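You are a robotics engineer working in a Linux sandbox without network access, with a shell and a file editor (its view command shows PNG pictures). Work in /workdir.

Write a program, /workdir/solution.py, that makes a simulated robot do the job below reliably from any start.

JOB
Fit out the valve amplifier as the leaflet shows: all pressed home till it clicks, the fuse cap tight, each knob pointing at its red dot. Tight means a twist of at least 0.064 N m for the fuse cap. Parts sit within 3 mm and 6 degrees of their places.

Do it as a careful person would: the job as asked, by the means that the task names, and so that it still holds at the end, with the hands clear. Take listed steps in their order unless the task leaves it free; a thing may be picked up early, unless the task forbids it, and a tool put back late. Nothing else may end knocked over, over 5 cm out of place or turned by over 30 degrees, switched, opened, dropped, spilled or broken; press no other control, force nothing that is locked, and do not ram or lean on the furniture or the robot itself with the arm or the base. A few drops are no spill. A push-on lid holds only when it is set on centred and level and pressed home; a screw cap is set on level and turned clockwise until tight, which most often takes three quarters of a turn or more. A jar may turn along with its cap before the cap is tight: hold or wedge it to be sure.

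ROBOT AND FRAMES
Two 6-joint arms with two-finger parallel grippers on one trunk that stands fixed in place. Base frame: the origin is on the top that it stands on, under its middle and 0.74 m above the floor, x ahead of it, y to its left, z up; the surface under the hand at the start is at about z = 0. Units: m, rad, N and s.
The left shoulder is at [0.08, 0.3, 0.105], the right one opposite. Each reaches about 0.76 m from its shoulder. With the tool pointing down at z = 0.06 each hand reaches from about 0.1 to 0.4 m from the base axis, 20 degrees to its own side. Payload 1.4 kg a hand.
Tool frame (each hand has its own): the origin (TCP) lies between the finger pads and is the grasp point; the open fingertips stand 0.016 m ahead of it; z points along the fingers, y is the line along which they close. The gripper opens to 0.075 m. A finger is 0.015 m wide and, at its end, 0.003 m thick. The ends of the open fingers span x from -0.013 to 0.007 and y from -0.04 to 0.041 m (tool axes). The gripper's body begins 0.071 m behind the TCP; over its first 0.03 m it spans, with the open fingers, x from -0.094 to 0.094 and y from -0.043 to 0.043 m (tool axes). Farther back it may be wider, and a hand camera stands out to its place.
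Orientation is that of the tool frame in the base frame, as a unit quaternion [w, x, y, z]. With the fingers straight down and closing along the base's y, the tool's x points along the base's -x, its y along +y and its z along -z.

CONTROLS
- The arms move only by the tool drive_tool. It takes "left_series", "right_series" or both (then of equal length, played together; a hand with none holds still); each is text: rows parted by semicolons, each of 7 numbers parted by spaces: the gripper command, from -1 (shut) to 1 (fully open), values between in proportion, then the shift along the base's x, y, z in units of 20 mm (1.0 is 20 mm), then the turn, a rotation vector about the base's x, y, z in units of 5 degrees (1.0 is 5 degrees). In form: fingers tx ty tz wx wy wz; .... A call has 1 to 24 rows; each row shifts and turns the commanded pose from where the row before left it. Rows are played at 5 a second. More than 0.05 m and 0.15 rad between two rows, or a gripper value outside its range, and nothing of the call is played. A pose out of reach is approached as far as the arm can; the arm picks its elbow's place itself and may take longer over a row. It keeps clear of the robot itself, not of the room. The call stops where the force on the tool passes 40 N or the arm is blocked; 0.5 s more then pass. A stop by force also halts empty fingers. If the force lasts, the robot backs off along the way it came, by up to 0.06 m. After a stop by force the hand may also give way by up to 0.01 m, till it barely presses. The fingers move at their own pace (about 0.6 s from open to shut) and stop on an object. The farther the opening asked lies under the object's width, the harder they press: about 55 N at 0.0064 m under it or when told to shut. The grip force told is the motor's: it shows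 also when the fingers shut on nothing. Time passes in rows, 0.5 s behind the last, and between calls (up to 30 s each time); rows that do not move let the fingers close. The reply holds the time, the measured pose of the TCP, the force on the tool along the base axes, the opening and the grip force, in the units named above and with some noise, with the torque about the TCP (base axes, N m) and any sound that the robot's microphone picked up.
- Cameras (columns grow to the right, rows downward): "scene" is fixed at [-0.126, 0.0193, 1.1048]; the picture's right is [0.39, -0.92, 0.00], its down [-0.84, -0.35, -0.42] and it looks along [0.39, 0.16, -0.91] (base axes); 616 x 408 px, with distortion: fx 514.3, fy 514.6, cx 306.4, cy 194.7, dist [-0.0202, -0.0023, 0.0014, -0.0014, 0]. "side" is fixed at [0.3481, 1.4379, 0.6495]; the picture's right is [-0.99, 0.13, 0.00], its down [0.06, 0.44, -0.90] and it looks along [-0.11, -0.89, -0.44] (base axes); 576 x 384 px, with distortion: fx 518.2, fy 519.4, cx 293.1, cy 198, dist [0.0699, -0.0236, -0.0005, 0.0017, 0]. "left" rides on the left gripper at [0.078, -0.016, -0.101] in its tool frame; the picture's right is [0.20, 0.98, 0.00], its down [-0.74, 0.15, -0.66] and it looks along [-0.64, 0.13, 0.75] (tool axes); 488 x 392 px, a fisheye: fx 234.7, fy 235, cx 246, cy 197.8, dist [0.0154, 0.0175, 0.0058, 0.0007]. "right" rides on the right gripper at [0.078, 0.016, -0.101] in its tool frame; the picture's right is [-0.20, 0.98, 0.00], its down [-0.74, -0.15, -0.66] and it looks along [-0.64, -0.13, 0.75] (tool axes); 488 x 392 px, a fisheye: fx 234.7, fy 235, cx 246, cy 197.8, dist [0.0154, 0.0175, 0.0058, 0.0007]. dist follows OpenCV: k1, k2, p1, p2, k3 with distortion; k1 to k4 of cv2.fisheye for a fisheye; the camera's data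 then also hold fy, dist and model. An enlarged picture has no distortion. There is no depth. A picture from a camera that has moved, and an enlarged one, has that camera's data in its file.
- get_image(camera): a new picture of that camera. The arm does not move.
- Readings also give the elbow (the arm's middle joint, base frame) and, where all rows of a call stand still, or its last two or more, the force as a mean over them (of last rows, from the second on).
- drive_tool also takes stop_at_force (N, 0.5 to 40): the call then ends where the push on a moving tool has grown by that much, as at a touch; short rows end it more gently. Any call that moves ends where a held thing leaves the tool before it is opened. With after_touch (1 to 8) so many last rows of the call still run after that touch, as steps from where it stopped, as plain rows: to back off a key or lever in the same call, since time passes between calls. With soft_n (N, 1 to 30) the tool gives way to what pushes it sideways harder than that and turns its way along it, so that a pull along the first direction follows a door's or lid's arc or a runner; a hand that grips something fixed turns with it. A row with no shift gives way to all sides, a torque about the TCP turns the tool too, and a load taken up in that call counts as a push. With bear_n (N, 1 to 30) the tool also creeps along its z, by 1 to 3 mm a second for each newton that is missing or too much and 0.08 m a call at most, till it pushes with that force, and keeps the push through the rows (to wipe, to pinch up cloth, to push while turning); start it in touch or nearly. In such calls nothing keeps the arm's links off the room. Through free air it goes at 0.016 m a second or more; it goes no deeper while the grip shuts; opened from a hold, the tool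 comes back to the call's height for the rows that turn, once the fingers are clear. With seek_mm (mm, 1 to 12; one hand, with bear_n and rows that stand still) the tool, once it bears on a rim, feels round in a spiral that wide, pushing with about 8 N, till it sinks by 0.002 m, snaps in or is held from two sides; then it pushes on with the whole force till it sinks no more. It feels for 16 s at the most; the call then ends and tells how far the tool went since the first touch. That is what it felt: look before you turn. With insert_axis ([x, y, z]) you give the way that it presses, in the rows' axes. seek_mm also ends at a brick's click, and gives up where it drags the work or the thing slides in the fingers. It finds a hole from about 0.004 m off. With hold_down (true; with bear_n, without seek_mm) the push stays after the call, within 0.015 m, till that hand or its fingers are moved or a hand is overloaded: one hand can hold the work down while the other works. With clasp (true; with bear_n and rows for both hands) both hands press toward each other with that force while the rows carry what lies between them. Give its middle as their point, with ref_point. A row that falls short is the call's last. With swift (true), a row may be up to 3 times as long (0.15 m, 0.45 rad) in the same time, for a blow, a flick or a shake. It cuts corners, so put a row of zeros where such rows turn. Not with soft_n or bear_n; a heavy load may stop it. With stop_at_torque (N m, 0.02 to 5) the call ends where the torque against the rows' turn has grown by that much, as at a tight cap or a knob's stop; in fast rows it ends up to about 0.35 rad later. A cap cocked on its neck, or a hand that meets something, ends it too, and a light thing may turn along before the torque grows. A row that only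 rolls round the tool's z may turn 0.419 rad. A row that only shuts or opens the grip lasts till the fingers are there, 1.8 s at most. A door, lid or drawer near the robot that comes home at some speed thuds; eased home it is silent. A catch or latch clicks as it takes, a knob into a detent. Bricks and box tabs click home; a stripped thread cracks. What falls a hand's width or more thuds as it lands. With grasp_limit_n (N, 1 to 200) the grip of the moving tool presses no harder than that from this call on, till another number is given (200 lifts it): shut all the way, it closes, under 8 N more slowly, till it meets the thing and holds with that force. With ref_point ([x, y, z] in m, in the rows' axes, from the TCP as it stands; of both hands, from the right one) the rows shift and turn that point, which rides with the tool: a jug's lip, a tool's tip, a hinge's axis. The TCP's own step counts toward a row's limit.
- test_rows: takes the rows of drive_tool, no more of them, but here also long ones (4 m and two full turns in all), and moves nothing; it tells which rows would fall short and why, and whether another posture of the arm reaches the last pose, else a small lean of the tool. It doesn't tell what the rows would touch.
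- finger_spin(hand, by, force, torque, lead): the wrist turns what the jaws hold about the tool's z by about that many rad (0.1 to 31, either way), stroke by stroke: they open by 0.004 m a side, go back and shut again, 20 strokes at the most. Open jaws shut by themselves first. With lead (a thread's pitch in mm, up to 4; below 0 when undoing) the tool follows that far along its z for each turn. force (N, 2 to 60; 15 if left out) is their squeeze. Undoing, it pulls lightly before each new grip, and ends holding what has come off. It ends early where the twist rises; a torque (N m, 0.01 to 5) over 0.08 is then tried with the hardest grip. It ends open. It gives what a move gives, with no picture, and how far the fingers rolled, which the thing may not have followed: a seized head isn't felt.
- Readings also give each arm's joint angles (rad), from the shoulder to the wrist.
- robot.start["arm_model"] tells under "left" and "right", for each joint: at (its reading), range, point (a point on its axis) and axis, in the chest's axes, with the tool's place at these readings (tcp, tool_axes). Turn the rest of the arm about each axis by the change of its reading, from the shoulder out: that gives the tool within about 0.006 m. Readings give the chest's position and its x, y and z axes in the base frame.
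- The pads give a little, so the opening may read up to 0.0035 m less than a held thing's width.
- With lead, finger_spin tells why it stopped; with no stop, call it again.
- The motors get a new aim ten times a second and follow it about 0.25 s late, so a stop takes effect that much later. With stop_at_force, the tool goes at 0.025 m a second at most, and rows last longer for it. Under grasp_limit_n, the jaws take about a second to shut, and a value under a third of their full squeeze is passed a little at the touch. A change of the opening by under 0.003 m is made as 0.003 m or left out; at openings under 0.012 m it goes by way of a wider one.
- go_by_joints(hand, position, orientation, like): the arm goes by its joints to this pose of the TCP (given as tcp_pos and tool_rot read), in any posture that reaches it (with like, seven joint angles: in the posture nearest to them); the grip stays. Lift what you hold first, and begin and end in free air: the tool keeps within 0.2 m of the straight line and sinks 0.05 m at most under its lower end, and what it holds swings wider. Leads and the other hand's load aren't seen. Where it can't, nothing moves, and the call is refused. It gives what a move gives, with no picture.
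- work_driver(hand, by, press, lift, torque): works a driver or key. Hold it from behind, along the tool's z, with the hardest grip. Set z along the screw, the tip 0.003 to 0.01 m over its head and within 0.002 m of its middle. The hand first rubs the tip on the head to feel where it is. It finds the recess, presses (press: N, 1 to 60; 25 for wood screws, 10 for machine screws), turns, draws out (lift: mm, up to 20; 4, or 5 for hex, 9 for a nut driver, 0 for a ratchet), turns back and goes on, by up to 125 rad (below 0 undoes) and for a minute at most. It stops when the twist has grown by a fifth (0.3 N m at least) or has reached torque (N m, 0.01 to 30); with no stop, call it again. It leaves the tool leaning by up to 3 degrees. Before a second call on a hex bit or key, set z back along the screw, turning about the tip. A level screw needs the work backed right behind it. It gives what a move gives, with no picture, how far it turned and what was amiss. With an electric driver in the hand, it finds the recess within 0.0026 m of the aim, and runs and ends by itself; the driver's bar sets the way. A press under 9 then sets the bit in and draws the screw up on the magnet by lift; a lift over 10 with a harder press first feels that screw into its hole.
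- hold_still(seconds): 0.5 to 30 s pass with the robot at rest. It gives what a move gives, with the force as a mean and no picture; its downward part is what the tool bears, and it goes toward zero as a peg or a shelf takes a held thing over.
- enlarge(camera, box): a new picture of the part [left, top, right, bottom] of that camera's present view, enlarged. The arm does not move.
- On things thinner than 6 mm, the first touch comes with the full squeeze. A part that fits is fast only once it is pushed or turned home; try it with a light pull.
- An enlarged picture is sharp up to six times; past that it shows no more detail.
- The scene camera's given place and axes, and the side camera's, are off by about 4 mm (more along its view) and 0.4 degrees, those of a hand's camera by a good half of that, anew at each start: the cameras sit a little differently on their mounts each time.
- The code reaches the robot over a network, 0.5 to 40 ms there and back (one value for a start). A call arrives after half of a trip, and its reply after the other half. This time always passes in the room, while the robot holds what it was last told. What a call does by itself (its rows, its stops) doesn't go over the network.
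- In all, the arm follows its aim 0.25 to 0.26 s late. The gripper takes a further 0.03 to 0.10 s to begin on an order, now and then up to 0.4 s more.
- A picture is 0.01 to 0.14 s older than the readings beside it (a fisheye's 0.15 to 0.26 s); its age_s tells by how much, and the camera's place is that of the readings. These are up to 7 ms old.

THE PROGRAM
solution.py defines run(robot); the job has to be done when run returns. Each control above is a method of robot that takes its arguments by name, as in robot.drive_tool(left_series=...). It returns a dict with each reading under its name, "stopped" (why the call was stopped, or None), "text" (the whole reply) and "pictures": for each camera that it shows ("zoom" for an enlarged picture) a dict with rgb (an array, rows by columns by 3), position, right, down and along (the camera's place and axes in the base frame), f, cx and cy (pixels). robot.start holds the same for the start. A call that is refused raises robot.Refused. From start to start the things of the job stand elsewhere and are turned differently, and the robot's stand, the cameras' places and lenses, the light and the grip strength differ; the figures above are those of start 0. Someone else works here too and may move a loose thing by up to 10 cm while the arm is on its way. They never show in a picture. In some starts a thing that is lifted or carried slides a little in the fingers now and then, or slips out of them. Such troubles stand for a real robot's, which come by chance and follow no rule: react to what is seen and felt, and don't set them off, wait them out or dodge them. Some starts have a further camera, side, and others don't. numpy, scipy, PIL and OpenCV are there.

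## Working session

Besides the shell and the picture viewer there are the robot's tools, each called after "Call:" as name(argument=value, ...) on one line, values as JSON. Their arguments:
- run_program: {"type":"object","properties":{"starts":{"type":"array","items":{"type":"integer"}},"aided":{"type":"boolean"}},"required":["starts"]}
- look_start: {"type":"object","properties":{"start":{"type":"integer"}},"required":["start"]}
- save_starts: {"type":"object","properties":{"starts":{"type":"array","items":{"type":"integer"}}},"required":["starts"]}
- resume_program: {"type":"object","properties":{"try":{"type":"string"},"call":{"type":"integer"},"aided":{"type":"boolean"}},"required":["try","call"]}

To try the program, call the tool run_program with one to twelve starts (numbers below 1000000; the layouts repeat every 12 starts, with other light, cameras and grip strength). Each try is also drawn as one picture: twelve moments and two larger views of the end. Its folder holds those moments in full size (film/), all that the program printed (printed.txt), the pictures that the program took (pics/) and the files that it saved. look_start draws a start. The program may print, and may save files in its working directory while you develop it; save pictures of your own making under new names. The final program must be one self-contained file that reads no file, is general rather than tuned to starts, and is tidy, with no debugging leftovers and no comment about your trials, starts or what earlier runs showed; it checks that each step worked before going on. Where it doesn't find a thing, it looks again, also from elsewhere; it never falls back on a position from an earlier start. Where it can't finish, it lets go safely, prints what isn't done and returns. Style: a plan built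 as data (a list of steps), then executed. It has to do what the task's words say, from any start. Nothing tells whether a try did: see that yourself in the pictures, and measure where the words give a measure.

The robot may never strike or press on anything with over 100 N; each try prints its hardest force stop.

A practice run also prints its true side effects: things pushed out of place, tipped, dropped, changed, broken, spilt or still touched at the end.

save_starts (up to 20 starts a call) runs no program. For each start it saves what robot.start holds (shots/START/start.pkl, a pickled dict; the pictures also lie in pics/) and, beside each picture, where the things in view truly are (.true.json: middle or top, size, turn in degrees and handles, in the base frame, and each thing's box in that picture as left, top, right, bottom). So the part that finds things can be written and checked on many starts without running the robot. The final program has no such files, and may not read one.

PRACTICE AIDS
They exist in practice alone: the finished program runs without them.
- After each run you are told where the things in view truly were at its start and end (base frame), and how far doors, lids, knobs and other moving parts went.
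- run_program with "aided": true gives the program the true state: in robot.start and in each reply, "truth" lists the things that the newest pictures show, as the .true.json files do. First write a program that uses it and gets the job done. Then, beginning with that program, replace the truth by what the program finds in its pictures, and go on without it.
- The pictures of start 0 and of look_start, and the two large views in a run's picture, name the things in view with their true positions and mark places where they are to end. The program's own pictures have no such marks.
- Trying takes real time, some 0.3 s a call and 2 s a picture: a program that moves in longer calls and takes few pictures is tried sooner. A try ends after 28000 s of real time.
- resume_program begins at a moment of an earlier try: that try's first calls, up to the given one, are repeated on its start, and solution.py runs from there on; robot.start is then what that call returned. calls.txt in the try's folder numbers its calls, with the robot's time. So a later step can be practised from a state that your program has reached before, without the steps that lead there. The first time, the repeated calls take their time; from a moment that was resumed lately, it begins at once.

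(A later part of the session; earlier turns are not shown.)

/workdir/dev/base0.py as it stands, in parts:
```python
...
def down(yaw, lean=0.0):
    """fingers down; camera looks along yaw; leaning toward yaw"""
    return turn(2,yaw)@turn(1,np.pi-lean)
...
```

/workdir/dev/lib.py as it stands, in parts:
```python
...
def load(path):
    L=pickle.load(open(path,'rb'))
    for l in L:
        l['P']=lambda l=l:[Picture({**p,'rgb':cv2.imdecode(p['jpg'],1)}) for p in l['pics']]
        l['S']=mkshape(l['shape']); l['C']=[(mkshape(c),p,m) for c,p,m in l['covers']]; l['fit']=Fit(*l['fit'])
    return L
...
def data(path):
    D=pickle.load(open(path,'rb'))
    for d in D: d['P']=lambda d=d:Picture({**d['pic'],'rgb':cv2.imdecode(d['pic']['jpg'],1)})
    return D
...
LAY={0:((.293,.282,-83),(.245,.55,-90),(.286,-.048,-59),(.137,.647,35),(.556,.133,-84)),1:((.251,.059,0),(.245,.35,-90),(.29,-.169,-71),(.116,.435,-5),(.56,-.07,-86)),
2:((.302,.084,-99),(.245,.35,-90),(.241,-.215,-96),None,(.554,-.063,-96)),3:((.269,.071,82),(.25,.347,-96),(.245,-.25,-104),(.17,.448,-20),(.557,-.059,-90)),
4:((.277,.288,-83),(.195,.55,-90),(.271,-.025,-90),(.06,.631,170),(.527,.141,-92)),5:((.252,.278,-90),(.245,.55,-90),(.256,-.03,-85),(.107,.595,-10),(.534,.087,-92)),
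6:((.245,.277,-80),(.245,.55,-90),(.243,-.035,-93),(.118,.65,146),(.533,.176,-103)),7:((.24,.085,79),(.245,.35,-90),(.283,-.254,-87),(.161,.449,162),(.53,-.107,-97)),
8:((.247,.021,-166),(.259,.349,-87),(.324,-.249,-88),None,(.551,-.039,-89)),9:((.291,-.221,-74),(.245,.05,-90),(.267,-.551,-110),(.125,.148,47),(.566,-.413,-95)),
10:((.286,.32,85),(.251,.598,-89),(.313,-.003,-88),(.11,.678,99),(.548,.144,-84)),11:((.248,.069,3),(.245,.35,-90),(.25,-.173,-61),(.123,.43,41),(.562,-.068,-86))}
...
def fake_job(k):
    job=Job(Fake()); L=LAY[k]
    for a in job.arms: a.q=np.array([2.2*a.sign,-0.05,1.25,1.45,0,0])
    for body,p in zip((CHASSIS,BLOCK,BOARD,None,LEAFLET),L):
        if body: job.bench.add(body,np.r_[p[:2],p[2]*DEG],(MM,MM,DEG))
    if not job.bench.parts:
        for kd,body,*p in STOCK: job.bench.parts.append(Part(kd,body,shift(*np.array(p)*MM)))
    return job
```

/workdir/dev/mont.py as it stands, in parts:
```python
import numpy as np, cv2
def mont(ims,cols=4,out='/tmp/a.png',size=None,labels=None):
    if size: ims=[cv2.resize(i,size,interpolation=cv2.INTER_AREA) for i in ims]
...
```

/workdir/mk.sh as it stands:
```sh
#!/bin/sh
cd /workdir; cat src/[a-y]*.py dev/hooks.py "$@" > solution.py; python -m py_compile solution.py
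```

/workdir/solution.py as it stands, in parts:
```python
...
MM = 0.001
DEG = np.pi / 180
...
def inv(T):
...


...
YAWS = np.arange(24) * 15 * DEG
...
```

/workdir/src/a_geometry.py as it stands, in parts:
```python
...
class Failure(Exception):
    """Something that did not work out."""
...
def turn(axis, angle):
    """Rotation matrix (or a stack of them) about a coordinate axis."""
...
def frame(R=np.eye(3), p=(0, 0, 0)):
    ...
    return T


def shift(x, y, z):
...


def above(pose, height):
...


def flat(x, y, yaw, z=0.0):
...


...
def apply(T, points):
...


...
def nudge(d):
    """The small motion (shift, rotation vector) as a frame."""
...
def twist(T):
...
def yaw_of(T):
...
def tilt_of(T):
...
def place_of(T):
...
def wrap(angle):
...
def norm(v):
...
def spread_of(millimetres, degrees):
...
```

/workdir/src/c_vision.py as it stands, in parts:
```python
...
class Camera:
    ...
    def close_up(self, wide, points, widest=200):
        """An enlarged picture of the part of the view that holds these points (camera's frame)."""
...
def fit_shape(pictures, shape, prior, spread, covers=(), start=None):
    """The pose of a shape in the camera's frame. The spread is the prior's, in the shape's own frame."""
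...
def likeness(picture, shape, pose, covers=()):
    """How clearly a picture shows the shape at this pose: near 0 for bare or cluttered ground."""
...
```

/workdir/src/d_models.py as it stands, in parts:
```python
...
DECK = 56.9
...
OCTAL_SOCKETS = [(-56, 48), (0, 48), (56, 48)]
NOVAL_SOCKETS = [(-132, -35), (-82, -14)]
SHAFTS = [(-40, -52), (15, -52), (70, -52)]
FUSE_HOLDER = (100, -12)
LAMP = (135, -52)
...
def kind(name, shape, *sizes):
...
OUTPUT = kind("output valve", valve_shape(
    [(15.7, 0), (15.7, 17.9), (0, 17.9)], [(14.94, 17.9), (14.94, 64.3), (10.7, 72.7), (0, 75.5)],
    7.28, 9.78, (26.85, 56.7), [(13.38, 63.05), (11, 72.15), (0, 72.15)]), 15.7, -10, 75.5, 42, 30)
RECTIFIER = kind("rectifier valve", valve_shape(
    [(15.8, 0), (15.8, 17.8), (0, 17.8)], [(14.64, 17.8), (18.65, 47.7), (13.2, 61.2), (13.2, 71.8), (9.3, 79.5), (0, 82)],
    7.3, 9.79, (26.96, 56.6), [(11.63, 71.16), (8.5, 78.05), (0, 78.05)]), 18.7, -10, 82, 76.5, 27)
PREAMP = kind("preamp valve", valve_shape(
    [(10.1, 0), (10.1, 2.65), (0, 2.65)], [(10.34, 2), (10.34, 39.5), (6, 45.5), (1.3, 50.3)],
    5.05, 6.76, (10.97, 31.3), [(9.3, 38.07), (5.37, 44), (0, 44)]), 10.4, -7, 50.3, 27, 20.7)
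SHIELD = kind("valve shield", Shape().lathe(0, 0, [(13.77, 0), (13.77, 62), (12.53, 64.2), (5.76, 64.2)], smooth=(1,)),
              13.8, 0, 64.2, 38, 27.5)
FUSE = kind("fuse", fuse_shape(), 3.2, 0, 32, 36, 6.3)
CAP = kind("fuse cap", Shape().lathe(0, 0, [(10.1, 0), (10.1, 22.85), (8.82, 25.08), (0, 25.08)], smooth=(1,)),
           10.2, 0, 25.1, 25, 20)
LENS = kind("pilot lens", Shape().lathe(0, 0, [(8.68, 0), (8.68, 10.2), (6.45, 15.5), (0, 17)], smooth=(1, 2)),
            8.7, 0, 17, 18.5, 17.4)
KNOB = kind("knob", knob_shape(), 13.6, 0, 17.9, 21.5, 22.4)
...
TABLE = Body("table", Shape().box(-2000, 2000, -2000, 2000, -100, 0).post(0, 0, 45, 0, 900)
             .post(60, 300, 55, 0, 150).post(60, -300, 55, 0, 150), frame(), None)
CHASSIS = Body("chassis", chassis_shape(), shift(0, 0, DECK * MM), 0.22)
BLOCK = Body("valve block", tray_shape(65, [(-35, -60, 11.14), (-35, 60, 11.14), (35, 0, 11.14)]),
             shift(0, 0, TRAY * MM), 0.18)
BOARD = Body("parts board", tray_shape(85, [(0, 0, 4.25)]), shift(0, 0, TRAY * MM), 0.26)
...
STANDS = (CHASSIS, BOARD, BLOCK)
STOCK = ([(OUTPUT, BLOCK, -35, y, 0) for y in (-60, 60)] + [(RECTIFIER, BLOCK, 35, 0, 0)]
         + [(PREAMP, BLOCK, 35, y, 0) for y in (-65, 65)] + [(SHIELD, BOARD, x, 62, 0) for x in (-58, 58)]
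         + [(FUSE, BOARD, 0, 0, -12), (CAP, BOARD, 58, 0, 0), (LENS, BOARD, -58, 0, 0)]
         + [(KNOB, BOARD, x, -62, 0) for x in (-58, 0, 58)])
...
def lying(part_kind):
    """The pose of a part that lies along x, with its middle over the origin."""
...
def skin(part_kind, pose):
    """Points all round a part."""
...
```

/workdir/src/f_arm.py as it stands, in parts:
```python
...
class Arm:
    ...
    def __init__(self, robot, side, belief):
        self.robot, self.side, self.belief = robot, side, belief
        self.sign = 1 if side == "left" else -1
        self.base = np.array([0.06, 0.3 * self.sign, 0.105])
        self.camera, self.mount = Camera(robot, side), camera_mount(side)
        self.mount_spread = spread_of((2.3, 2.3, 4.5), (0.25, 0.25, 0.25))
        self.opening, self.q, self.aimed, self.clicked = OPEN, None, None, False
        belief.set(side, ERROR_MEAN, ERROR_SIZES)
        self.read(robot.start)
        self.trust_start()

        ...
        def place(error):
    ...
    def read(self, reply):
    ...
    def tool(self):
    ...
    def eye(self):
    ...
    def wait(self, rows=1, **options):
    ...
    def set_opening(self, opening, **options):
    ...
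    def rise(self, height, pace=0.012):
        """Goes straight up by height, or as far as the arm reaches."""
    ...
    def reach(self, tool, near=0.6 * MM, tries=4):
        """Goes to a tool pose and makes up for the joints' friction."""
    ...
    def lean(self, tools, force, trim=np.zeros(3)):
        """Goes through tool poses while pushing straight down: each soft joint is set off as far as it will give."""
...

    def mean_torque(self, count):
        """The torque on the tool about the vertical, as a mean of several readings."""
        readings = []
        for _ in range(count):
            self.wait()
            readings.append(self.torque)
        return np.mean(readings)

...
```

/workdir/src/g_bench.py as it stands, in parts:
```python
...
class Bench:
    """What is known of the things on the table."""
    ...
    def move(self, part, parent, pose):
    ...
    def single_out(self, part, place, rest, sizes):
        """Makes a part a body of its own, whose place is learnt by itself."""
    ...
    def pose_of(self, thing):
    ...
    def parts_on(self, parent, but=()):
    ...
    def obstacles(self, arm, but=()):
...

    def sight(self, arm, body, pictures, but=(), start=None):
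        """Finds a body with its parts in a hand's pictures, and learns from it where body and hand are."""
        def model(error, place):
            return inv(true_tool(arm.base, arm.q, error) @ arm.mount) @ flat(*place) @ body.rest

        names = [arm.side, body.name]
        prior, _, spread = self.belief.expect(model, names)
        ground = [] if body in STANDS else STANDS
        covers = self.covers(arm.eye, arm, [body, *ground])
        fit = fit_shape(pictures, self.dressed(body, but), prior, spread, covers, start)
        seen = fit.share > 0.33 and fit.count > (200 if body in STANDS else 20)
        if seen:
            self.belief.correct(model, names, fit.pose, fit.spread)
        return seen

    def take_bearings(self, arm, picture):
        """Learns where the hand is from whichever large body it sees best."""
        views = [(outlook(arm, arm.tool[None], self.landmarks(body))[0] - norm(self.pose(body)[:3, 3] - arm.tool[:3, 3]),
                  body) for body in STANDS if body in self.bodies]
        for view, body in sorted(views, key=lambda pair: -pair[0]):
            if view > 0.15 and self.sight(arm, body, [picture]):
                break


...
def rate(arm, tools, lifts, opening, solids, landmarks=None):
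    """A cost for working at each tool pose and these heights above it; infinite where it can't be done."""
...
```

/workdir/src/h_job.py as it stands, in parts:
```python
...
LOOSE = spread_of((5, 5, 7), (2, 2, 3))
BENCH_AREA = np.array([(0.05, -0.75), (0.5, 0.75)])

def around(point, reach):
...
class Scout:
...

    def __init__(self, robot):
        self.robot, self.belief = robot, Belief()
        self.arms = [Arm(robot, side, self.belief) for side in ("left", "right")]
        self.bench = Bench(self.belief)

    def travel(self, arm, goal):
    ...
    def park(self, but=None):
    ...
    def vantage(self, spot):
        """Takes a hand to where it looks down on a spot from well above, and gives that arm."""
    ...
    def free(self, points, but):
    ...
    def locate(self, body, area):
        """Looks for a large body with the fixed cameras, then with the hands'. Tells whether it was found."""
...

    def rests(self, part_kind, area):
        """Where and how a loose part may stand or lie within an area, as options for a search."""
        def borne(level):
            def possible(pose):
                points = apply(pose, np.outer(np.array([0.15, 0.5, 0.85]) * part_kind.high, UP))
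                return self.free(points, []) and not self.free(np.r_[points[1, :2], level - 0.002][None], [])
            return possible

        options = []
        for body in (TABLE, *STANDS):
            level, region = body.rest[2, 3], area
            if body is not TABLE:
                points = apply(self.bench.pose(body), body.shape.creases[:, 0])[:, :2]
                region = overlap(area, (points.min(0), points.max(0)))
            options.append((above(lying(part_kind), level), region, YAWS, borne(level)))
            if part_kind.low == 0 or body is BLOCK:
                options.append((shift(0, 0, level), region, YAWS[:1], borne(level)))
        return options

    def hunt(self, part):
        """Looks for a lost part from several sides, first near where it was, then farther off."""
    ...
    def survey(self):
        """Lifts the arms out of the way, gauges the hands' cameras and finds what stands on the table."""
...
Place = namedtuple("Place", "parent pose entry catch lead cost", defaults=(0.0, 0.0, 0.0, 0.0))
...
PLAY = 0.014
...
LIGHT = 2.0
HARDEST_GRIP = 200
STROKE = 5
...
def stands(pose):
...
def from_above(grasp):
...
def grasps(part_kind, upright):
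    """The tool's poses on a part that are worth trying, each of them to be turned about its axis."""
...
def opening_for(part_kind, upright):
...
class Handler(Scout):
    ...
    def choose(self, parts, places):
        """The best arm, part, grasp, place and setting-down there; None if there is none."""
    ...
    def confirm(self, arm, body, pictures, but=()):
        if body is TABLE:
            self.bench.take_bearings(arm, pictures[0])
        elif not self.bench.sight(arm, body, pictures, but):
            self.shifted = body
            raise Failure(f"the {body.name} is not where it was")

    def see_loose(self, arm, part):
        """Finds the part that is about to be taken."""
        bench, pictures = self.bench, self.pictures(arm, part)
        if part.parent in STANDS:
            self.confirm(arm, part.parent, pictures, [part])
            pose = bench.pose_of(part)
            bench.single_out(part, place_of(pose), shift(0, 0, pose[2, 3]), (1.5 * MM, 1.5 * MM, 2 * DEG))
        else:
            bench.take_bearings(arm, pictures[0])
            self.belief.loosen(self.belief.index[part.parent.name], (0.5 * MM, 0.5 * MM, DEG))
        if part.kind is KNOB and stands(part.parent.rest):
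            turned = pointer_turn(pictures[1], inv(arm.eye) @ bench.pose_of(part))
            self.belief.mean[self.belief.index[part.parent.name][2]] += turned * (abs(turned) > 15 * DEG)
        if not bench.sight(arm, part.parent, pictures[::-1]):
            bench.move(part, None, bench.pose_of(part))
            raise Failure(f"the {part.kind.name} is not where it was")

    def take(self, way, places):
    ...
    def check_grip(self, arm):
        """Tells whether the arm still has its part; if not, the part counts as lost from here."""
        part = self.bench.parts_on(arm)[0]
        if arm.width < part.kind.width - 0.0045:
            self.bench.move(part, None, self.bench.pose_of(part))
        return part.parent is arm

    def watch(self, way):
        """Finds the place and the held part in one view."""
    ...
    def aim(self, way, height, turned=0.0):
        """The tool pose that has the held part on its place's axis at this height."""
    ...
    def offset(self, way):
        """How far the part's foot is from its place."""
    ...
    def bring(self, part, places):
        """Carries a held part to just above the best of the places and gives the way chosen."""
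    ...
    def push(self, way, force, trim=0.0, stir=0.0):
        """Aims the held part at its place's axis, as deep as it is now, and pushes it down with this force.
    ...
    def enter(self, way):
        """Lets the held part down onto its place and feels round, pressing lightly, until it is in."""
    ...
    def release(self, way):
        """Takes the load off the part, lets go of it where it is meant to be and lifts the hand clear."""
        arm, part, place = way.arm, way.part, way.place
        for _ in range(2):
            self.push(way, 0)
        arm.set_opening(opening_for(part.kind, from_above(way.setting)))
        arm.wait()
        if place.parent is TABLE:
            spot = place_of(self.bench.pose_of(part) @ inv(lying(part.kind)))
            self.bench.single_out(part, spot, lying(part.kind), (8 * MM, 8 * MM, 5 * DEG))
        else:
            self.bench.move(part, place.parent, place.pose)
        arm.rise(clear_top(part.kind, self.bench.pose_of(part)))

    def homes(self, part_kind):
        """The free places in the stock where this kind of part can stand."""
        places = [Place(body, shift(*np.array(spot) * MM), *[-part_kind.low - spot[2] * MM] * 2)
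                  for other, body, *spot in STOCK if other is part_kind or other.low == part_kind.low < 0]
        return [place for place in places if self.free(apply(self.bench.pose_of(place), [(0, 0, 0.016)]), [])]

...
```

```bash
cd /workdir && python - <<'E'
import re
def sub(path,old,new,count=1):
    s=open(path).read(); assert s.count(old)>=1,(path,old); open(path,'w').write(s.replace(old,new,count))
sub('src/f_arm.py','''        self.camera, self.mount = Camera''','''        self.parked = np.array([2.2 * self.sign, -0.05, 1.25, 1.45, 0, 0])
        self.camera, self.mount = Camera''')
sub('src/f_arm.py','''    def mean_torque(self, count):''','''    def relax(self):
        """Takes all load off what the hand holds or touches."""
        for _ in range(2):
            self.lean([self.tool], 0)

    def mean_torque(self, count):''')
sub('src/g_bench.py','''    def sight(self, arm, body, pictures, but=(), start=None):''','''    def sight(self, arm, body, pictures, but=(), start=None, enough=0.33):''')
sub('src/g_bench.py','fit.share > 0.33 and','fit.share > enough and')
sub('src/g_bench.py','''    def take_bearings(self''','''    def gauge(self, arm, part, pictures, spread):
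        """Finds a part near where it is thought to be. Gives its likeness and its motion from there."""
        prior, covers = inv(arm.eye) @ self.pose_of(part), self.covers(arm.eye, arm, [part])
        pose = fit_shape(pictures[::-1], part.kind.shape, prior, spread, covers).pose
        return likeness(pictures[-1], part.kind.shape, pose, covers), twist(inv(prior) @ pose)

    def lose(self, part):
        self.move(part, None, self.pose_of(part))

    def take_bearings(self''')
p='src/h_job.py'
sub(p,'''        self.bench = Bench(self.belief)
''','''        self.bench, self.doubts = Bench(self.belief), [BOARD, BLOCK]
''')
sub(p,'''    def rests(self, part_kind, area):''','''    def look_over(self, body):
        """Looks at a stand from above. Finds it anew if it has been moved, and notes which parts are gone from it."""
        for enough in (0.33, 0.25):
            spot = self.bench.pose(body)[:3, 3]
            arm = self.vantage(spot)
            wide = arm and arm.camera.wide()
            if arm and self.bench.sight(arm, body, [wide], enough=enough):
                break
            if not self.locate(body, around(spot, 0.16)):
                raise Failure(f"the {body.name} is nowhere to be seen")
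        else:
            raise Failure(f"the {body.name} can't be seen from above")
        for part in self.bench.parts_on(body):
            if not part.fitted:
                close = arm.camera.close_up(wide, skin(part.kind, inv(arm.eye) @ self.bench.pose_of(part)))
                if self.bench.gauge(arm, part, [close], IN_PLACE)[0] < 0.1:
                    self.bench.lose(part)

    def rests(self, part_kind, area):''')
sub(p,'''BENCH_AREA =''','''IN_PLACE = spread_of((1.2, 1.2, 1.2), (1.5, 1.5, 4))
BENCH_AREA =''')
sub(p,'''    def __init__(self, robot):
        super().__init__(robot)
        self.shifted = None

''','')
sub(p,'''            self.shifted = body
''','''            self.doubts.append(body)
''')
sub(p,'''            bench.move(part, None, bench.pose_of(part))
            raise Failure(f"the {part.kind.name} is not where it was")''','''            bench.lose(part)
            self.doubts.append(min(STANDS, key=lambda body: norm(bench.pose(body)[:3, 3] - part.pose[:3, 3])))
            raise Failure(f"the {part.kind.name} is not where it was")''')
sub(p,'''            self.bench.move(part, None, self.bench.pose_of(part))
        return part.parent is arm''','''            self.bench.lose(part)
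        return part.parent is arm''')
sub(p,'''        for _ in range(2):
            self.push(way, 0)
        arm.set_opening(opening_for(part.kind, from_above(way.setting)))''','''        arm.relax()
        arm.set_opening(opening_for(part.kind, from_above(way.setting)))''')
s=open(p).read()
s=s[:s.index('    def homes(self')]+'''    def homes(self, part):
        """The free places in the stock where a part can stand."""
        places = [Place(body, shift(*np.array(spot) * MM), *[-part.kind.low - spot[2] * MM] * 2, lead=MM)
                  for other, body, *spot in STOCK if other is part.kind or other.low == part.kind.low < 0]
        return [place for place in places if self.free(apply(self.bench.pose_of(place), [(0, 0, 0.016)]), [part])]

    def beds(self, part):
        """Places on the table nearby where a part would lie so that it can be taken for standing up."""
        start, places = self.bench.pose_of(part)[:3, 3], []
        arm = min(self.arms, key=lambda arm: norm(start - arm.base))
        solids, top = self.bench.obstacles(arm, [part]), 0.028 + part.kind.radius
        holds = frame(turn(2, YAWS)) @ next(hold for hold in grasps(part.kind, False) if -0.6 < hold[2, 2] < -0.5)
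        room = np.array(list(itertools.product((-0.025, 0.025), (-0.025, 0.025), (0,))))
        for step in np.array(list(itertools.product(np.arange(-3, 4) * 0.035, repeat=2))):
            spot = start[:2] + step
            pose = flat(*spot, np.arctan2(*(arm.base[:2] - spot)[::-1])) @ lying(part.kind)
            if self.free((skin(part.kind, pose)[:, None] + room).reshape(-1, 3), [part, TABLE]):
                cost = rate(arm, pose @ holds, (0, top), opening_for(part.kind, False), solids).min()
                places.append(Place(TABLE, pose, cost=cost + 5 * norm(step)))
        return sorted(places, key=lambda place: place.cost)[:12]


'''
open(p,'w').write(s)
E
cat > src/i_work.py <<'E'
# ---------------------------------------------------------------- the job

STRONGEST_PUSH = 37
THREAD = 4.5 * MM
PITCH = 1.5 * MM
TIGHT = 0.064
RUNNING_GRIP = 35


class Fitter(Handler):
    """The robot as it fits the amplifier out."""

    def press(self, way):
        """Pushes a part in, harder and harder, until it clicks."""
        if way.part.kind is KNOB:
            for _ in range(2):
                self.watch(way)
                self.push(way, LIGHT)
        force = LIGHT
        while not way.arm.clicked and force < STRONGEST_PUSH:
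            force = min(force + 2, STRONGEST_PUSH)
            self.push(way, force)
        self.push(way, force / 2)
        if not way.arm.clicked:
            raise Failure(f"the {way.part.kind.name} does not click home")

    def drop_in(self, way):
        """Sees to it that a part that slides in freely is all the way down."""
        for force in (4, 7, 10, 5):
            self.push(way, force)
        if self.offset(way)[2] > 0.003:
            raise Failure(f"the {way.part.kind.name} does not go down")

    def regrip(self, way, height, force):
        """Lets go of the cap, turns the hand back and takes hold again."""
        arm = way.arm
        arm.relax()
        arm.set_opening(way.part.kind.width + 0.01)
        arm.reach(self.aim(way, height), tries=2)
        self.confirm(arm, CHASSIS, [arm.camera.wide()])
        arm.reach(self.aim(way, height), tries=2)
        arm.set_opening(0, grasp_limit_n=force)
        arm.wait(3)

    def screw(self, way):
        """Turns the cap clockwise, stroke by stroke, until it stops, and then draws it tight."""
        arm, idle, height = way.arm, [], THREAD
        arm.set_opening(0, grasp_limit_n=RUNNING_GRIP)
        for stroke in range(1, 25):
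            arm.lean([self.aim(way, height, -k * 5 * DEG) for k in range(3 * STROKE + 1)], LIGHT)
            torque = arm.mean_torque(5)
            height = max(THREAD - PITCH * stroke * STROKE / len(YAWS), 0)
            if stroke > 4 and torque > np.mean(idle) + 0.05:
                self.regrip(way, height, HARDEST_GRIP)
                for angle in np.arange(1, 9) * DEG:
                    arm.lean([self.aim(way, height, -angle)], LIGHT)
                    if arm.mean_torque(8) > np.mean(idle) + TIGHT + 0.04:
                        return
            else:
                idle.append(torque)
            self.regrip(way, height, RUNNING_GRIP)
        raise Failure("the fuse cap does not get tight")

    def inspect(self, way):
        """Checks that the part sits at its place, now that the hand has let go."""
        arm, part = way.arm, way.part
        pictures = self.pictures(arm, part)
        self.confirm(arm, CHASSIS, pictures, [part])
        clear, miss = self.bench.gauge(arm, part, pictures, IN_PLACE)
        if clear < 0.08:
            self.bench.lose(part)
            raise Failure(f"the {part.kind.name} is not at its place")
        if norm(miss[:3]) > 2.8 * MM or norm(miss[3:6 if part.kind is KNOB else 5]) > 4.5 * DEG:
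            part.pose = part.pose @ nudge(miss)
            raise Failure(f"the {part.kind.name} does not sit right")

    def fit(self, part, step):
        way = self.bring(part, [step.place])
        way.arm.clicked = False
        self.enter(way)
        step.finish(self, way)
        self.release(way)
        self.inspect(way)
        part.fitted = True

    def put_down(self, part):
        """Stands a held part in the stock or, where its hold doesn't allow that, lays it on the table."""
        places = self.homes(part)
        way = self.bring(part, places if self.choose([part], places) else self.beds(part))
        self.enter(way)
        self.release(way)

    def fetch(self, parts, step):
        """Takes the handiest part: one that stands for fitting, else one that lies for standing it up."""
        upright = [part for part in parts if stands(self.bench.pose_of(part))]
        places = [step.place] if upright else self.homes(parts[0])
        way = self.choose(upright or parts[:1], places)
        if not upright and (way is None or way.cost > 12):
            places = self.beds(parts[0])
            way = self.choose(parts[:1], places)
        if way is None:
            raise Failure(f"the {step.kind.name} can't be reached")
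        self.take(way, places)

    def advance(self, step):
        """Makes the next move that the step calls for."""
        bench = self.bench
        lost = bench.parts_on(None)
        held = [part for part in bench.parts if part.parent in self.arms]
        if self.doubts:
            self.look_over(self.doubts[0])
            del self.doubts[0]
        elif held and from_above(inv(held[0].pose)):
            self.fit(held[0], step)
        elif held:
            self.put_down(held[0])
        elif lost:
            self.hunt(lost[0])
        else:
            self.fetch([part for part in bench.parts if part.kind is step.kind and not part.fitted], step)

    def back_off(self):
        """After a mishap, takes the load off each hand and lifts it clear, with whatever it still holds."""
        for arm in self.arms:
            if arm.tool[2, 3] < 0.22:
                arm.relax()
                if not (self.bench.parts_on(arm) and self.check_grip(arm)):
                    arm.set_opening(max(arm.opening, arm.width + PLAY))
                arm.rise(0.07, pace=0.005)

    def carry_out(self, step):
        """Works at a step until one more part is fitted, and tells whether it is."""
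        fitted, mishaps = sum(part.fitted for part in self.bench.parts), 0
        for _ in range(30):
            try:
                if mishaps and self.stuck:
                    self.back_off()
                self.stuck = False
                self.advance(step)
            except (Failure, self.robot.Refused) as trouble:
                print(f"{step.label}: {trouble}")
                mishaps, self.stuck = mishaps + 1, True
            if sum(part.fitted for part in self.bench.parts) > fitted or mishaps > 7:
                break
        return sum(part.fitted for part in self.bench.parts) > fitted

    def withdraw(self):
        """Puts down whatever is still held and takes both arms out of the way."""
        for _ in range(3):
            try:
                for arm in self.arms:
                    for part in self.bench.parts_on(arm):
                        self.back_off()
                        self.put_down(part)
                return self.park()
            except (Failure, self.robot.Refused) as trouble:
                print(trouble)


def seat(spot, level, entry, catch=None, lead=0.0):
    """A place on the chassis, given in mm."""
    return Place(CHASSIS, shift(*np.array([*spot, level]) * MM), entry * MM, (catch or entry) * MM, lead * MM)


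Step = namedtuple("Step", "label kind place finish")
PLAN = [
    Step("rectifier valve", RECTIFIER, seat(OCTAL_SOCKETS[2], 11.05, 10, lead=0.8), Fitter.press),
    Step("middle output valve", OUTPUT, seat(OCTAL_SOCKETS[1], 11.05, 10, lead=0.8), Fitter.press),
    Step("left output valve", OUTPUT, seat(OCTAL_SOCKETS[0], 11.05, 10, lead=0.8), Fitter.press),
    Step("inner preamp valve", PREAMP, seat(NOVAL_SOCKETS[1], 11.34, 7, lead=0.8), Fitter.press),
    Step("outer preamp valve", PREAMP, seat(NOVAL_SOCKETS[0], 11.34, 7, lead=0.8), Fitter.press),
    Step("inner shield", SHIELD, seat(NOVAL_SOCKETS[1], 1.7, 60, catch=9.6), Fitter.press),
    Step("outer shield", SHIELD, seat(NOVAL_SOCKETS[0], 1.7, 60, catch=9.6), Fitter.press),
    Step("fuse", FUSE, seat(FUSE_HOLDER, 2.2, 18.2), Fitter.drop_in),
    Step("fuse cap", CAP, seat(FUSE_HOLDER, 13.5, 6.9), Fitter.screw),
    Step("pilot lens", LENS, seat(LAMP, 2.65, 8.4), Fitter.press),
    Step("left knob", KNOB, seat(SHAFTS[0], 2.64, 11), Fitter.press),
    Step("middle knob", KNOB, seat(SHAFTS[1], 2.64, 11), Fitter.press),
    Step("right knob", KNOB, seat(SHAFTS[2], 2.64, 11), Fitter.press),
]


def run(robot):
    fitter, remaining = Fitter(robot), list(PLAN)
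    try:
        fitter.survey()
        while remaining and fitter.carry_out(remaining[0]):
            del remaining[0]
    except (Failure, robot.Refused) as trouble:
        print(trouble)
    fitter.withdraw()
    print("Not done: " + ", ".join(step.label for step in remaining) if remaining else "The amplifier is fitted out.")
E
python - <<'E'
import json
t=json.load(open('/workdir/shots/0/pics/000_scene.true.json'))
for x in t['things']: print(x)
E
```

```text
{'name': 'valve amplifier chassis', 'centre': [0.293, 0.282, 0.057], 'size': [0.34, 0.18, 0.114], 'yaw': -83.0, 'tilt': 0, 'foot_top_z': [0.0, 0.114], 'box': [187, 141, 354, 259]}
{'name': 'ceramic fuse', 'centre': [0.286, -0.048, 0.024], 'size': [0.006, 0.006, 0.032], 'yaw': -59.0, 'tilt': 0, 'foot_top_z': [0.008, 0.04]}
{'name': 'output valve', 'centre': [0.137, 0.647, 0.015], 'size': [0.032, 0.032, 0.085], 'yaw': -55.0, 'tilt': 91, 'foot_top_z': [-0.004, 0.035], 'box': [93, 186, 110, 223]}
{'name': 'output valve', 'centre': [0.305, 0.585, 0.052], 'size': [0.032, 0.032, 0.085], 'yaw': -90.0, 'tilt': 0, 'foot_top_z': [0.01, 0.095], 'box': [147, 135, 167, 160]}
{'name': 'rectifier valve', 'centre': [0.245, 0.515, 0.056], 'size': [0.037, 0.037, 0.092], 'yaw': -90.0, 'tilt': 0, 'foot_top_z': [0.01, 0.102], 'box': [160, 165, 181, 191]}
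{'name': 'preamp valve', 'centre': [0.18, 0.515, 0.042], 'size': [0.021, 0.021, 0.057], 'yaw': -90.0, 'tilt': 0, 'foot_top_z': [0.013, 0.07], 'box': [151, 196, 165, 212]}
{'name': 'valve shield', 'centre': [0.309, 0.034, 0.052], 'size': [0.028, 0.028, 0.064], 'yaw': -59.0, 'tilt': 0, 'foot_top_z': [0.02, 0.084], 'box': [370, 220, 386, 242]}
{'name': 'preamp valve', 'centre': [0.31, 0.515, 0.042], 'size': [0.021, 0.021, 0.057], 'yaw': -90.0, 'tilt': 0, 'foot_top_z': [0.013, 0.07], 'box': [179, 150, 192, 166]}
{'name': 'valve shield', 'centre': [0.369, -0.065, 0.052], 'size': [0.028, 0.028, 0.064], 'yaw': -59.0, 'tilt': 0, 'foot_top_z': [0.02, 0.084], 'box': [420, 212, 439, 234]}
{'name': 'pointer knob', 'centre': [0.203, -0.03, 0.029], 'size': [0.024, 0.024, 0.018], 'yaw': -59.0, 'tilt': 0, 'foot_top_z': [0.02, 0.038], 'box': [381, 282, 394, 296]}
{'name': 'pointer knob', 'centre': [0.233, -0.08, 0.029], 'size': [0.024, 0.024, 0.018], 'yaw': -59.0, 'tilt': 0, 'foot_top_z': [0.02, 0.038], 'box': [407, 278, 420, 292]}
{'name': 'pointer knob', 'centre': [0.263, -0.13, 0.029], 'size': [0.024, 0.024, 0.018], 'yaw': -59.0, 'tilt': 0, 'foot_top_z': [0.02, 0.038], 'box': [434, 274, 447, 288]}
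{'name': 'fuse cap', 'centre': [0.316, -0.097, 0.033], 'size': [0.021, 0.021, 0.025], 'yaw': -59.0, 'tilt': 0, 'foot_top_z': [0.02, 0.045], 'box': [429, 247, 440, 260]}
{'name': 'pilot lens', 'centre': [0.256, 0.002, 0.029], 'size': [0.018, 0.018, 0.017], 'yaw': -59.0, 'tilt': 0, 'foot_top_z': [0.02, 0.037], 'box': [377, 256, 387, 266]}
{'name': 'red band t-shirt', 'centre': [0.377, -0.272, 0.037], 'corners': [[0.417, -0.176, 0.07], [0.251, -0.286, 0.005], [0.345, -0.384, 0.003], [0.459, -0.263, 0.067]], 'top_z': 0.105, 'own_corners': [[0.436, -0.247, 0.001], [0.386, -0.294, 0.001], [0.271, -0.261, 0.006], [0.351, -0.232, 0.001]], 'lies_open': 0.17, 'neck': [0.363, -0.255, 0.073], 'box': [472, 207, 566, 318]}
{'name': 'amplifier leaflet', 'centre': [0.556, 0.133, 0.133], 'size': [0.42, 0.193, 0.265], 'yaw': -84.0, 'tilt': 0, 'foot_top_z': [0.0, 0.265], 'box': [279, 28, 492, 192]}
```

```bash
cd /workdir && df -h . | tail -1; du -sh runs; du -sh runs/019_start2; ls runs/019_start2/pics | wc -l
cat > dev/hooks.py <<'E'

# ======== dev hooks
import pickle, time, os, sys, traceback
np.set_printoptions(precision=2,suppress=True,linewidth=200)
LOG=[]; VERB=True; KEEP=True; T0=time.process_time()
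class Spy:
    def __init__(s,robot): s._r=robot; s.start=robot.start; s.Refused=robot.Refused; s.n=0; s.t=0; s.last_truth=[]; s.last=None; s.fmax=0
    def __getattr__(s,name):
        f=getattr(s._r,name)
        def call(**k):
            r=f(**k); s.n+=1; s.t=r.get('time',s.t)
            if name=='drive_tool': s.last=r
            if r.get('truth') and name=='get_image': s.last_truth=r['truth']
            ex=[l for l in r['text'].split('\n') if not l.startswith(('left_','right_','chest','time','left joints','right joints','Picture','picture','stops so far'))]
            if (ex and name not in('get_image','enlarge')) or r['stopped']: print(f'   !{s.n}',name,[e[:170] for e in ex])
            return r
        return call
def tw(T): d=twist(T); return f'{(d[:3]/MM).round(1)} {(d[3:]/DEG).round(1)}'
_fit=fit_shape
def fit_shape(pictures,shape,prior,spread,covers=(),start=None):
    t=time.time(); f=_fit(pictures,shape,prior,spread,covers,start)
    who=sys._getframe(1).f_code.co_name
    if who=='search': return f
    if KEEP:
        for p in pictures:
            if not hasattr(p,'small'): p.small={**{k:v for k,v in p.data.items() if k!='rgb'},'jpg':cv2.imencode('.jpg',p.rgb,[cv2.IMWRITE_JPEG_QUALITY,95,cv2.IMWRITE_JPEG_SAMPLING_FACTOR,cv2.IMWRITE_JPEG_SAMPLING_FACTOR_444])[1]}
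        LOG.append(dict(who=who,pics=[p.small for p in pictures],prior=prior,spread=spread,fit=tuple(f),n=SPY.n,shape={k:(v.astype(np.float32) if k=='creases' else v) for k,v in shape.__dict__.items()},covers=[({**c.__dict__,'creases':None,'walls':None,'convex':None},p,m) for c,p,m in covers],truth=SPY.last_truth))
    else: LOG.append(0)
    body=sys._getframe(1).f_locals.get('body'); part=sys._getframe(1).f_locals.get('part')
    if VERB: print(f'       fit#{len(LOG)-1} {who} {body.name if body else part.kind.name if part else ""} @{SPY.n} share {f.share:.2f} n {f.count} step {tw(inv(prior)@f.pose)}')
    return f
def save_log():
    if KEEP: pickle.dump(LOG,open('log.pkl','wb'))
def brief(a):
    if isinstance(a,Way): return f'[{a.arm.side} {a.part.kind.name} cost {a.cost:.1f} lean {180-tilt_of(a.grasp)/DEG:.0f} on {a.place.parent.name}]'
    if isinstance(a,Part): return a.kind.name
    if isinstance(a,(Body,Kind)): return a.name
    if isinstance(a,Step): return a.label
    if isinstance(a,Arm): return a.side
    if isinstance(a,Find): return f'like {a.likeness:.2f} {a.view.camera.name}'+(f' at {((a.view.eye@a.pose)[:3,3]/MM).round(0)} axis {(a.view.eye@a.pose)[:3,2]}' if a.pose is not None else '')
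    if isinstance(a,(float,int,bool,np.floating)): return f'{a:.4g}'
    if isinstance(a,tuple) and len(a)==2 and np.ndim(a[0])==0 and np.size(a[1])==6: return f'{a[0]:.2f} {(a[1][:3]/MM).round(1)} {(a[1][3:]/DEG).round(1)}'
    if isinstance(a,np.ndarray) and a.size<=6: return str(a)
    return '' if a is None else '.'
def trace(cls,name,depth,before=True,after=None):
    f=getattr(cls,name)
    def g(self,*a,**k):
        head=' '*depth+f'{name}({", ".join(x for x in map(brief,a) if x!=".")}{" "+str({x:brief(y) for x,y in k.items()}) if k else ""})'
        if before: print(head,f'@{SPY.n} t {SPY.t:.0f} cpu {time.process_time()-T0:.0f}')
        r=f(self,*a,**k)
        if after: print(head,'->',after(self,r,*a,**k))
        return r
    g.__name__=name; setattr(cls,name,g)
def rel(job,way):
    P=inv(job.bench.pose_of(way.place))@job.bench.pose_of(way.part)
    return f"{(job.offset(way)/MM).round(1)} tilt {(P[:2,2]/DEG).round(1)} yaw {yaw_of(P)/DEG:.1f}"
def truth_at(job,way):
    T=SPY.last_truth; c=[t for t in T if 'chassis' in t['name']]; out=''
    if c and way.place.parent is CHASSIS:
        C=flat(*c[0]['centre'][:2],c[0]['yaw']*DEG,DECK*MM)@way.place.pose
        for t in T:
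            if way.part.kind.name.split()[-1 if way.part.kind in (KNOB,SHIELD,CAP,LENS) else 0] in t['name'] and 'size' in t:
                p=apply(inv(C),t['centre'])/MM
                if norm(p[:2])<20: out+=f" TRUE {p[:2].round(1)} z {t['foot_top_z'][0]/MM-C[2,3]/MM-way.part.kind.low/MM:.0f} tilt {t['tilt']} yaw {wrap(t['yaw']*DEG-yaw_of(C))/DEG:.0f}"
    return out
res=lambda s,r,*a,**k: brief(r)
for n in ('carry_out',): trace(Fitter,n,0)
for n in ('look_over','hunt','fit','put_down','take','back_off','locate'): trace(Fitter,n,1)
for n in ('search','choose','vantage'): trace(Fitter,n,4,False,res)
trace(Bench,'gauge',4,False,res)
trace(Arm,'mean_torque',4,False,res)
trace(Bench,'lose',4)
trace(Fitter,'watch',3,False,lambda s,r,way: rel(s,way)+f' inhand {tw(way.grasp@way.part.pose)} w {way.arm.width/MM:.1f}'+truth_at(s,way))
trace(Fitter,'inspect',3,False,lambda s,r,way: truth_at(s,way))
trace(Fitter,'regrip',3,False,lambda s,r,way,*a: rel(s,way)+f' w {way.arm.width/MM:.1f}'+truth_at(s,way))
_push=Fitter.push
def push(self,way,force,trim=0.0,stir=0.0):
    r=_push(self,way,force,trim,stir); s=way.arm.side
    print(f'     push {force:g}{" stir %g"%(stir/MM) if stir else ""} @{SPY.n} {rel(self,way)} F {SPY.last.get(s+"_mean force",SPY.last[s+"_contact_force"])}')
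    return r
Fitter.push=push
_run=run
def guarded(f):
    def run(robot):
        global SPY
        SPY=Spy(robot)
        try: f(SPY)
        except Exception: print(traceback.format_exc())
        finally: save_log()
        print('END calls',SPY.n,'t',SPY.t,'cpu',round(time.process_time()-T0)); print('.'*1500)
    return run
run=guarded(_run)
E
sed -i "s/^    job=Job(Fake()); L=LAY\[k\]/    job=Fitter(Fake()); L=LAY[k]/" dev/lib.py
./mk.sh && cat > dev/f2.py <<'E'
from lib import *
for k in range(12):
    if not LAY[k][3]: continue
    job=fake_job(k); b=job.bench
    for p in b.parts[1:3]: b.move(p,CHASSIS,shift(0,0.048,0.011))
    part=b.parts[0]; p=LAY[k][3]
    b.single_out(part,np.r_[p[:2],p[2]*DEG],lying(OUTPUT),np.ones(3)*MM)
    t=time.time(); H=job.homes(part); w=job.choose([part],H); t1=time.time()-t
    print(k,len(H),'direct',w and (round(w.cost,1),w.arm.side,round(180-tilt_of(w.grasp)/DEG)),round(t1,1))
    t=time.time(); B=job.beds(part); w=job.choose([part],B)
    print('    bed',len(B),w and (round(w.cost,1),round(w.place.cost,1),w.arm.side,round(180-tilt_of(w.grasp)/DEG),w.place.pose[:2,3]),round(time.time()-t,1))
    if w:
        b.single_out(part,place_of(w.place.pose@inv(lying(OUTPUT))),lying(OUTPUT),np.ones(3)*MM)
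        w=job.choose([part],H); print('    then',w and (round(w.cost,1),w.arm.side,round(180-tilt_of(w.grasp)/DEG)))
E
cd dev && python f2.py
```

```text
/dev/vda        252G  3.3G   78G   4% /
1.8G	runs
42M	runs/019_start2
196
0 3 direct None 0.3
    bed 12 None 0.5
1 3 direct None 0.7
    bed 12 (np.float64(8.7), np.float64(3.2), 'left', 90, array([0.0865, 0.5755])) 0.9
    then (np.float64(5.5), 'left', 45)
3 3 direct None 0.4
    bed 12 (np.float64(9.7), np.float64(3.1), 'left', 90, array([0.1499, 0.5602])) 0.7
    then (np.float64(5.5), 'left', 45)
4 3 direct (np.float64(4.2), 'left', 65) 0.7
    bed 12 (np.float64(8.4), np.float64(2.9), 'left', 90, array([0.057 , 0.6581])) 0.7
    then (np.float64(4.7), 'left', 60)
5 3 direct (np.float64(5.2), 'left', 60) 0.6
    bed 12 (np.float64(8.2), np.float64(2.7), 'left', 90, array([0.0764, 0.6334])) 0.8
    then (np.float64(4.7), 'left', 60)
6 3 direct (np.float64(5.4), 'left', 70) 0.5
    bed 12 (np.float64(8.5), np.float64(2.9), 'left', 90, array([0.115 , 0.6641])) 0.6
    then (np.float64(4.7), 'left', 60)
7 3 direct (np.float64(5.1), 'left', 65) 0.9
    bed 12 (np.float64(10.3), np.float64(3.1), 'left', 90, array([0.2097, 0.5366])) 0.9
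    then (np.float64(5.7), 'left', 55)
9 3 direct (np.float64(4.0), 'left', 65) 1.0
    bed 12 (np.float64(9.3), np.float64(3.1), 'left', 90, array([0.1083, 0.0218])) 1.0
    then (np.float64(4.7), 'left', 60)
10 3 direct None 0.2
    bed 12 None 0.4
11 3 direct (np.float64(6.9), 'left', 65) 0.5
    bed 12 None 0.6
```

Call:
run_program(starts=[2,9], aided=true)

```text
start 2: the program ran to its end; ended at 104 s after 60 calls; force stops 0; side effects: none; picture: runs/021_start2/film.png
truly, at the start (base frame, m): valve amplifier chassis middle [0.302, 0.084, 0.057], turned -99.0 degrees; ceramic fuse middle [0.241, -0.215, 0.024], turned -96.0 degrees; output valve middle [0.185, 0.385, 0.052], turned -90.0 degrees; output valve middle [0.305, 0.385, 0.052], turned -90.0 degrees; rectifier valve middle [0.245, 0.315, 0.056], turned -90.0 degrees; preamp valve middle [0.18, 0.315, 0.042], turned -90.0 degrees; valve shield middle [0.308, -0.164, 0.052], turned -96.0 degrees; preamp valve middle [0.31, 0.315, 0.042], turned -90.0 degrees; valve shield middle [0.297, -0.279, 0.052], turned -96.0 degrees; pointer knob middle [0.185, -0.151, 0.029], turned -96.0 degrees; pointer knob middle [0.179, -0.209, 0.029], turned -96.0 degrees; pointer knob middle [0.173, -0.267, 0.029], turned -96.0 degrees; fuse cap middle [0.235, -0.273, 0.033], turned -96.0 degrees; pilot lens middle [0.247, -0.158, 0.029], turned -96.0 degrees; valve block middle [0.245, 0.35, 0.01], turned -90.0 degrees; red band t-shirt middle [0.377, -0.473, 0.037], its own corners (two of the hem, then the upper outer ends) [[0.436, -0.447, 0.001], [0.386, -0.494, 0.001], [0.272, -0.461, 0.006], [0.351, -0.432, 0.001]], the middle of its top edge [0.365, -0.459, 0.076], 16% lying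 open
truly, at the end (base frame, m): valve amplifier chassis middle [0.302, 0.084, 0.057], turned -99.0 degrees; ceramic fuse middle [0.241, -0.215, 0.024], turned -96.0 degrees; output valve middle [0.185, 0.385, 0.052], turned -90.0 degrees; output valve middle [0.305, 0.385, 0.052], turned -90.0 degrees; rectifier valve middle [0.245, 0.315, 0.056], turned -90.0 degrees; preamp valve middle [0.18, 0.315, 0.042], turned -90.0 degrees; valve shield middle [0.308, -0.164, 0.052], turned -96.0 degrees; preamp valve middle [0.31, 0.315, 0.042], turned -90.0 degrees; valve shield middle [0.297, -0.279, 0.052], turned -96.0 degrees; pointer knob middle [0.185, -0.151, 0.029], turned -96.0 degrees; pointer knob middle [0.179, -0.209, 0.029], turned -96.0 degrees; pointer knob middle [0.173, -0.267, 0.029], turned -96.0 degrees; fuse cap middle [0.235, -0.273, 0.033], turned -96.0 degrees; pilot lens middle [0.247, -0.158, 0.029], turned -96.0 degrees
2 scene at [ 234. -212.   25.] axis [ 0. -0.  1.]
    vantage([ 0.23 -0.21  0.02]) -> 
 locate(parts board, [[ 0.07 -0.37]
 [ 0.39 -0.05]]) @54 t 21 cpu 74
    search() -> like 0.42 scene at [ 234. -212.   25.] axis [ 0. -0.  1.]
rectifier valve: the parts board can't be seen from above
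 back_off() @56 t 21 cpu 78
 look_over(parts board) @56 t 21 cpu 78
    vantage([ 0.23 -0.21  0.02]) -> 
 locate(parts board, [[ 0.07 -0.37]
 [ 0.39 -0.05]]) @56 t 21 cpu 78
    search() -> like 0.42 scene at [ 234. -212.   25.] axis [ 0. -0.  1.]
    vantage([ 0.23 -0.21  0.02]) -> 
 locate(parts board, [[ 0.07 -0.37]
 [ 0.39 -0.05]]) @58 t 21 cpu 81
    search() -> like 0.42 scene at [ 234. -212.   25.] axis [ 0. -0.  1.]
rectifier valve: the parts board can't be seen from above
Not done: rectifier valve, middle output valve, left output valve, inner preamp valve, outer preamp valve, inner shield, outer shield, fuse, fuse cap, pilot lens, left knob, middle knob, right knob
END calls 60 t 21.4 cpu 85
............................................................................................................................................................................................................................................................................................................................................................................................................................................................................................................................................................................................................................................................................................................................................................................................................................................................................................................................................................................................................................................................................................................................................................................................................................................................................................................................................................................................................................................................................................................................................................

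start 9: the program ran to its end; ended at 888 s after 837 calls; force stops 1, the hardest at 40 N; side effects: none; picture: runs/021_start9/film.png
truly, at the start (base frame, m): valve amplifier chassis middle [0.291, -0.221, 0.057], turned -74.0 degrees; ceramic fuse middle [0.267, -0.551, 0.024], turned -110.0 degrees; output valve middle [0.125, 0.148, 0.015], turned -43.0 degrees; output valve middle [0.305, 0.085, 0.052], turned -90.0 degrees; rectifier valve middle [0.245, 0.015, 0.056], turned -90.0 degrees; preamp valve middle [0.18, 0.015, 0.042], turned -90.0 degrees; valve shield middle [0.346, -0.518, 0.052], turned -110.0 degrees; preamp valve middle [0.31, 0.015, 0.042], turned -90.0 degrees; valve shield middle [0.306, -0.627, 0.052], turned -110.0 degrees; pointer knob middle [0.229, -0.476, 0.029], turned -110.0 degrees; pointer knob middle [0.209, -0.53, 0.029], turned -110.0 degrees; pointer knob middle [0.189, -0.585, 0.029], turned -110.0 degrees; fuse cap middle [0.248, -0.606, 0.033], turned -110.0 degrees; pilot lens middle [0.287, -0.497, 0.029], turned -110.0 degrees; blue shorts middle [0.414, 0.347, 0.031], its own corners (two of the hem, then the upper outer ends) [[0.381, 0.294, 0.001], [0.481, 0.255, 0.001], [0.483, 0.431, 0.001], [0.352, 0.374, 0.002]], the middle of its top edge [0.329, 0.432, 0.001], 20% lying open; amplifier leaflet middle [0.566, -0.413, 0.133], turned -95.0 degrees
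truly, at the end (base frame, m): valve amplifier chassis middle [0.291, -0.221, 0.057], turned -74.0 degrees; ceramic fuse middle [0.267, -0.551, 0.024], turned -110.0 degrees; output valve middle [0.322, -0.154, 0.1], turned 175.0 degrees; output valve middle [0.338, -0.208, 0.101], turned -179.0 degrees; rectifier valve middle [0.353, -0.261, 0.104], turned -134.0 degrees; preamp valve middle [0.255, -0.146, 0.09], turned -133.0 degrees; valve shield middle [0.255, -0.146, 0.09], turned -29.0 degrees; preamp valve middle [0.221, -0.104, 0.09], turned -13.0 degrees; valve shield middle [0.221, -0.104, 0.09], turned 31.0 degrees; pointer knob middle [0.229, -0.476, 0.029], turned -110.0 degrees; pointer knob middle [0.209, -0.53, 0.029], turned -110.0 degrees; pointer knob middle [0.189, -0.585, 0.029], turned -110.0 degrees; fuse cap middle [0.248, -0.606, 0.033], turned -110.0 degrees; pilot lens middle [0.287, -0.497, 0.029], turned -110.0 degrees
e([ 0.27 -0.55  0.  ]) -> right
       fit#264 sight parts board @827 share 0.62 n 787 step [0.1 0.4 0. ] [0.1 0.  0. ]
    search() -> like 0.29 right at [ 268. -553.   19.] axis [-0.01 -0.01  1.  ]
       fit#265 sight fuse 7 @828 share 0.58 n 218 step [-0.2  0.   0. ] [ 0.  -0.1  0. ]
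    choose() -> [right fuse cost 3.5 lean 10 on chassis]
 take([right fuse cost 3.5 lean 10 on chassis]) @828 t 874 cpu 117
       fit#266 sight parts board @832 share 0.66 n 821 step [-0.9 -0.7  0.4] [-0.2  0.   0.1]
       fit#267 sight fuse 7 @832 share 0.35 n 228 step [ 0.3 -0.3  0. ] [ 0.  0. -0.]
    choose() -> [right fuse cost 3.5 lean 10 on chassis]
       fit#268 sight parts board @836 share 0.65 n 703 step [-0.7 -0.2  0. ] [-0.1  0.1  0. ]
       fit#269 sight fuse 7 @836 share 0.26 n 226 step [0.8 0.  0. ] [-0.  0. -0.]
    lose(fuse) @836 t 884 cpu 118
fuse: the fuse is not where it was
Not done: fuse, fuse cap, pilot lens, left knob, middle knob, right knob
END calls 837 t 887.6 cpu 118
............................................................................................................................................................................................................................................................................................................................................................................................................................................................................................................................................................................................................................................................................................................................................................................................................................................................................................................................................................................................................................................................................................................................................................................................................................................................................................................................................................................................................................................................................................................................................................
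```

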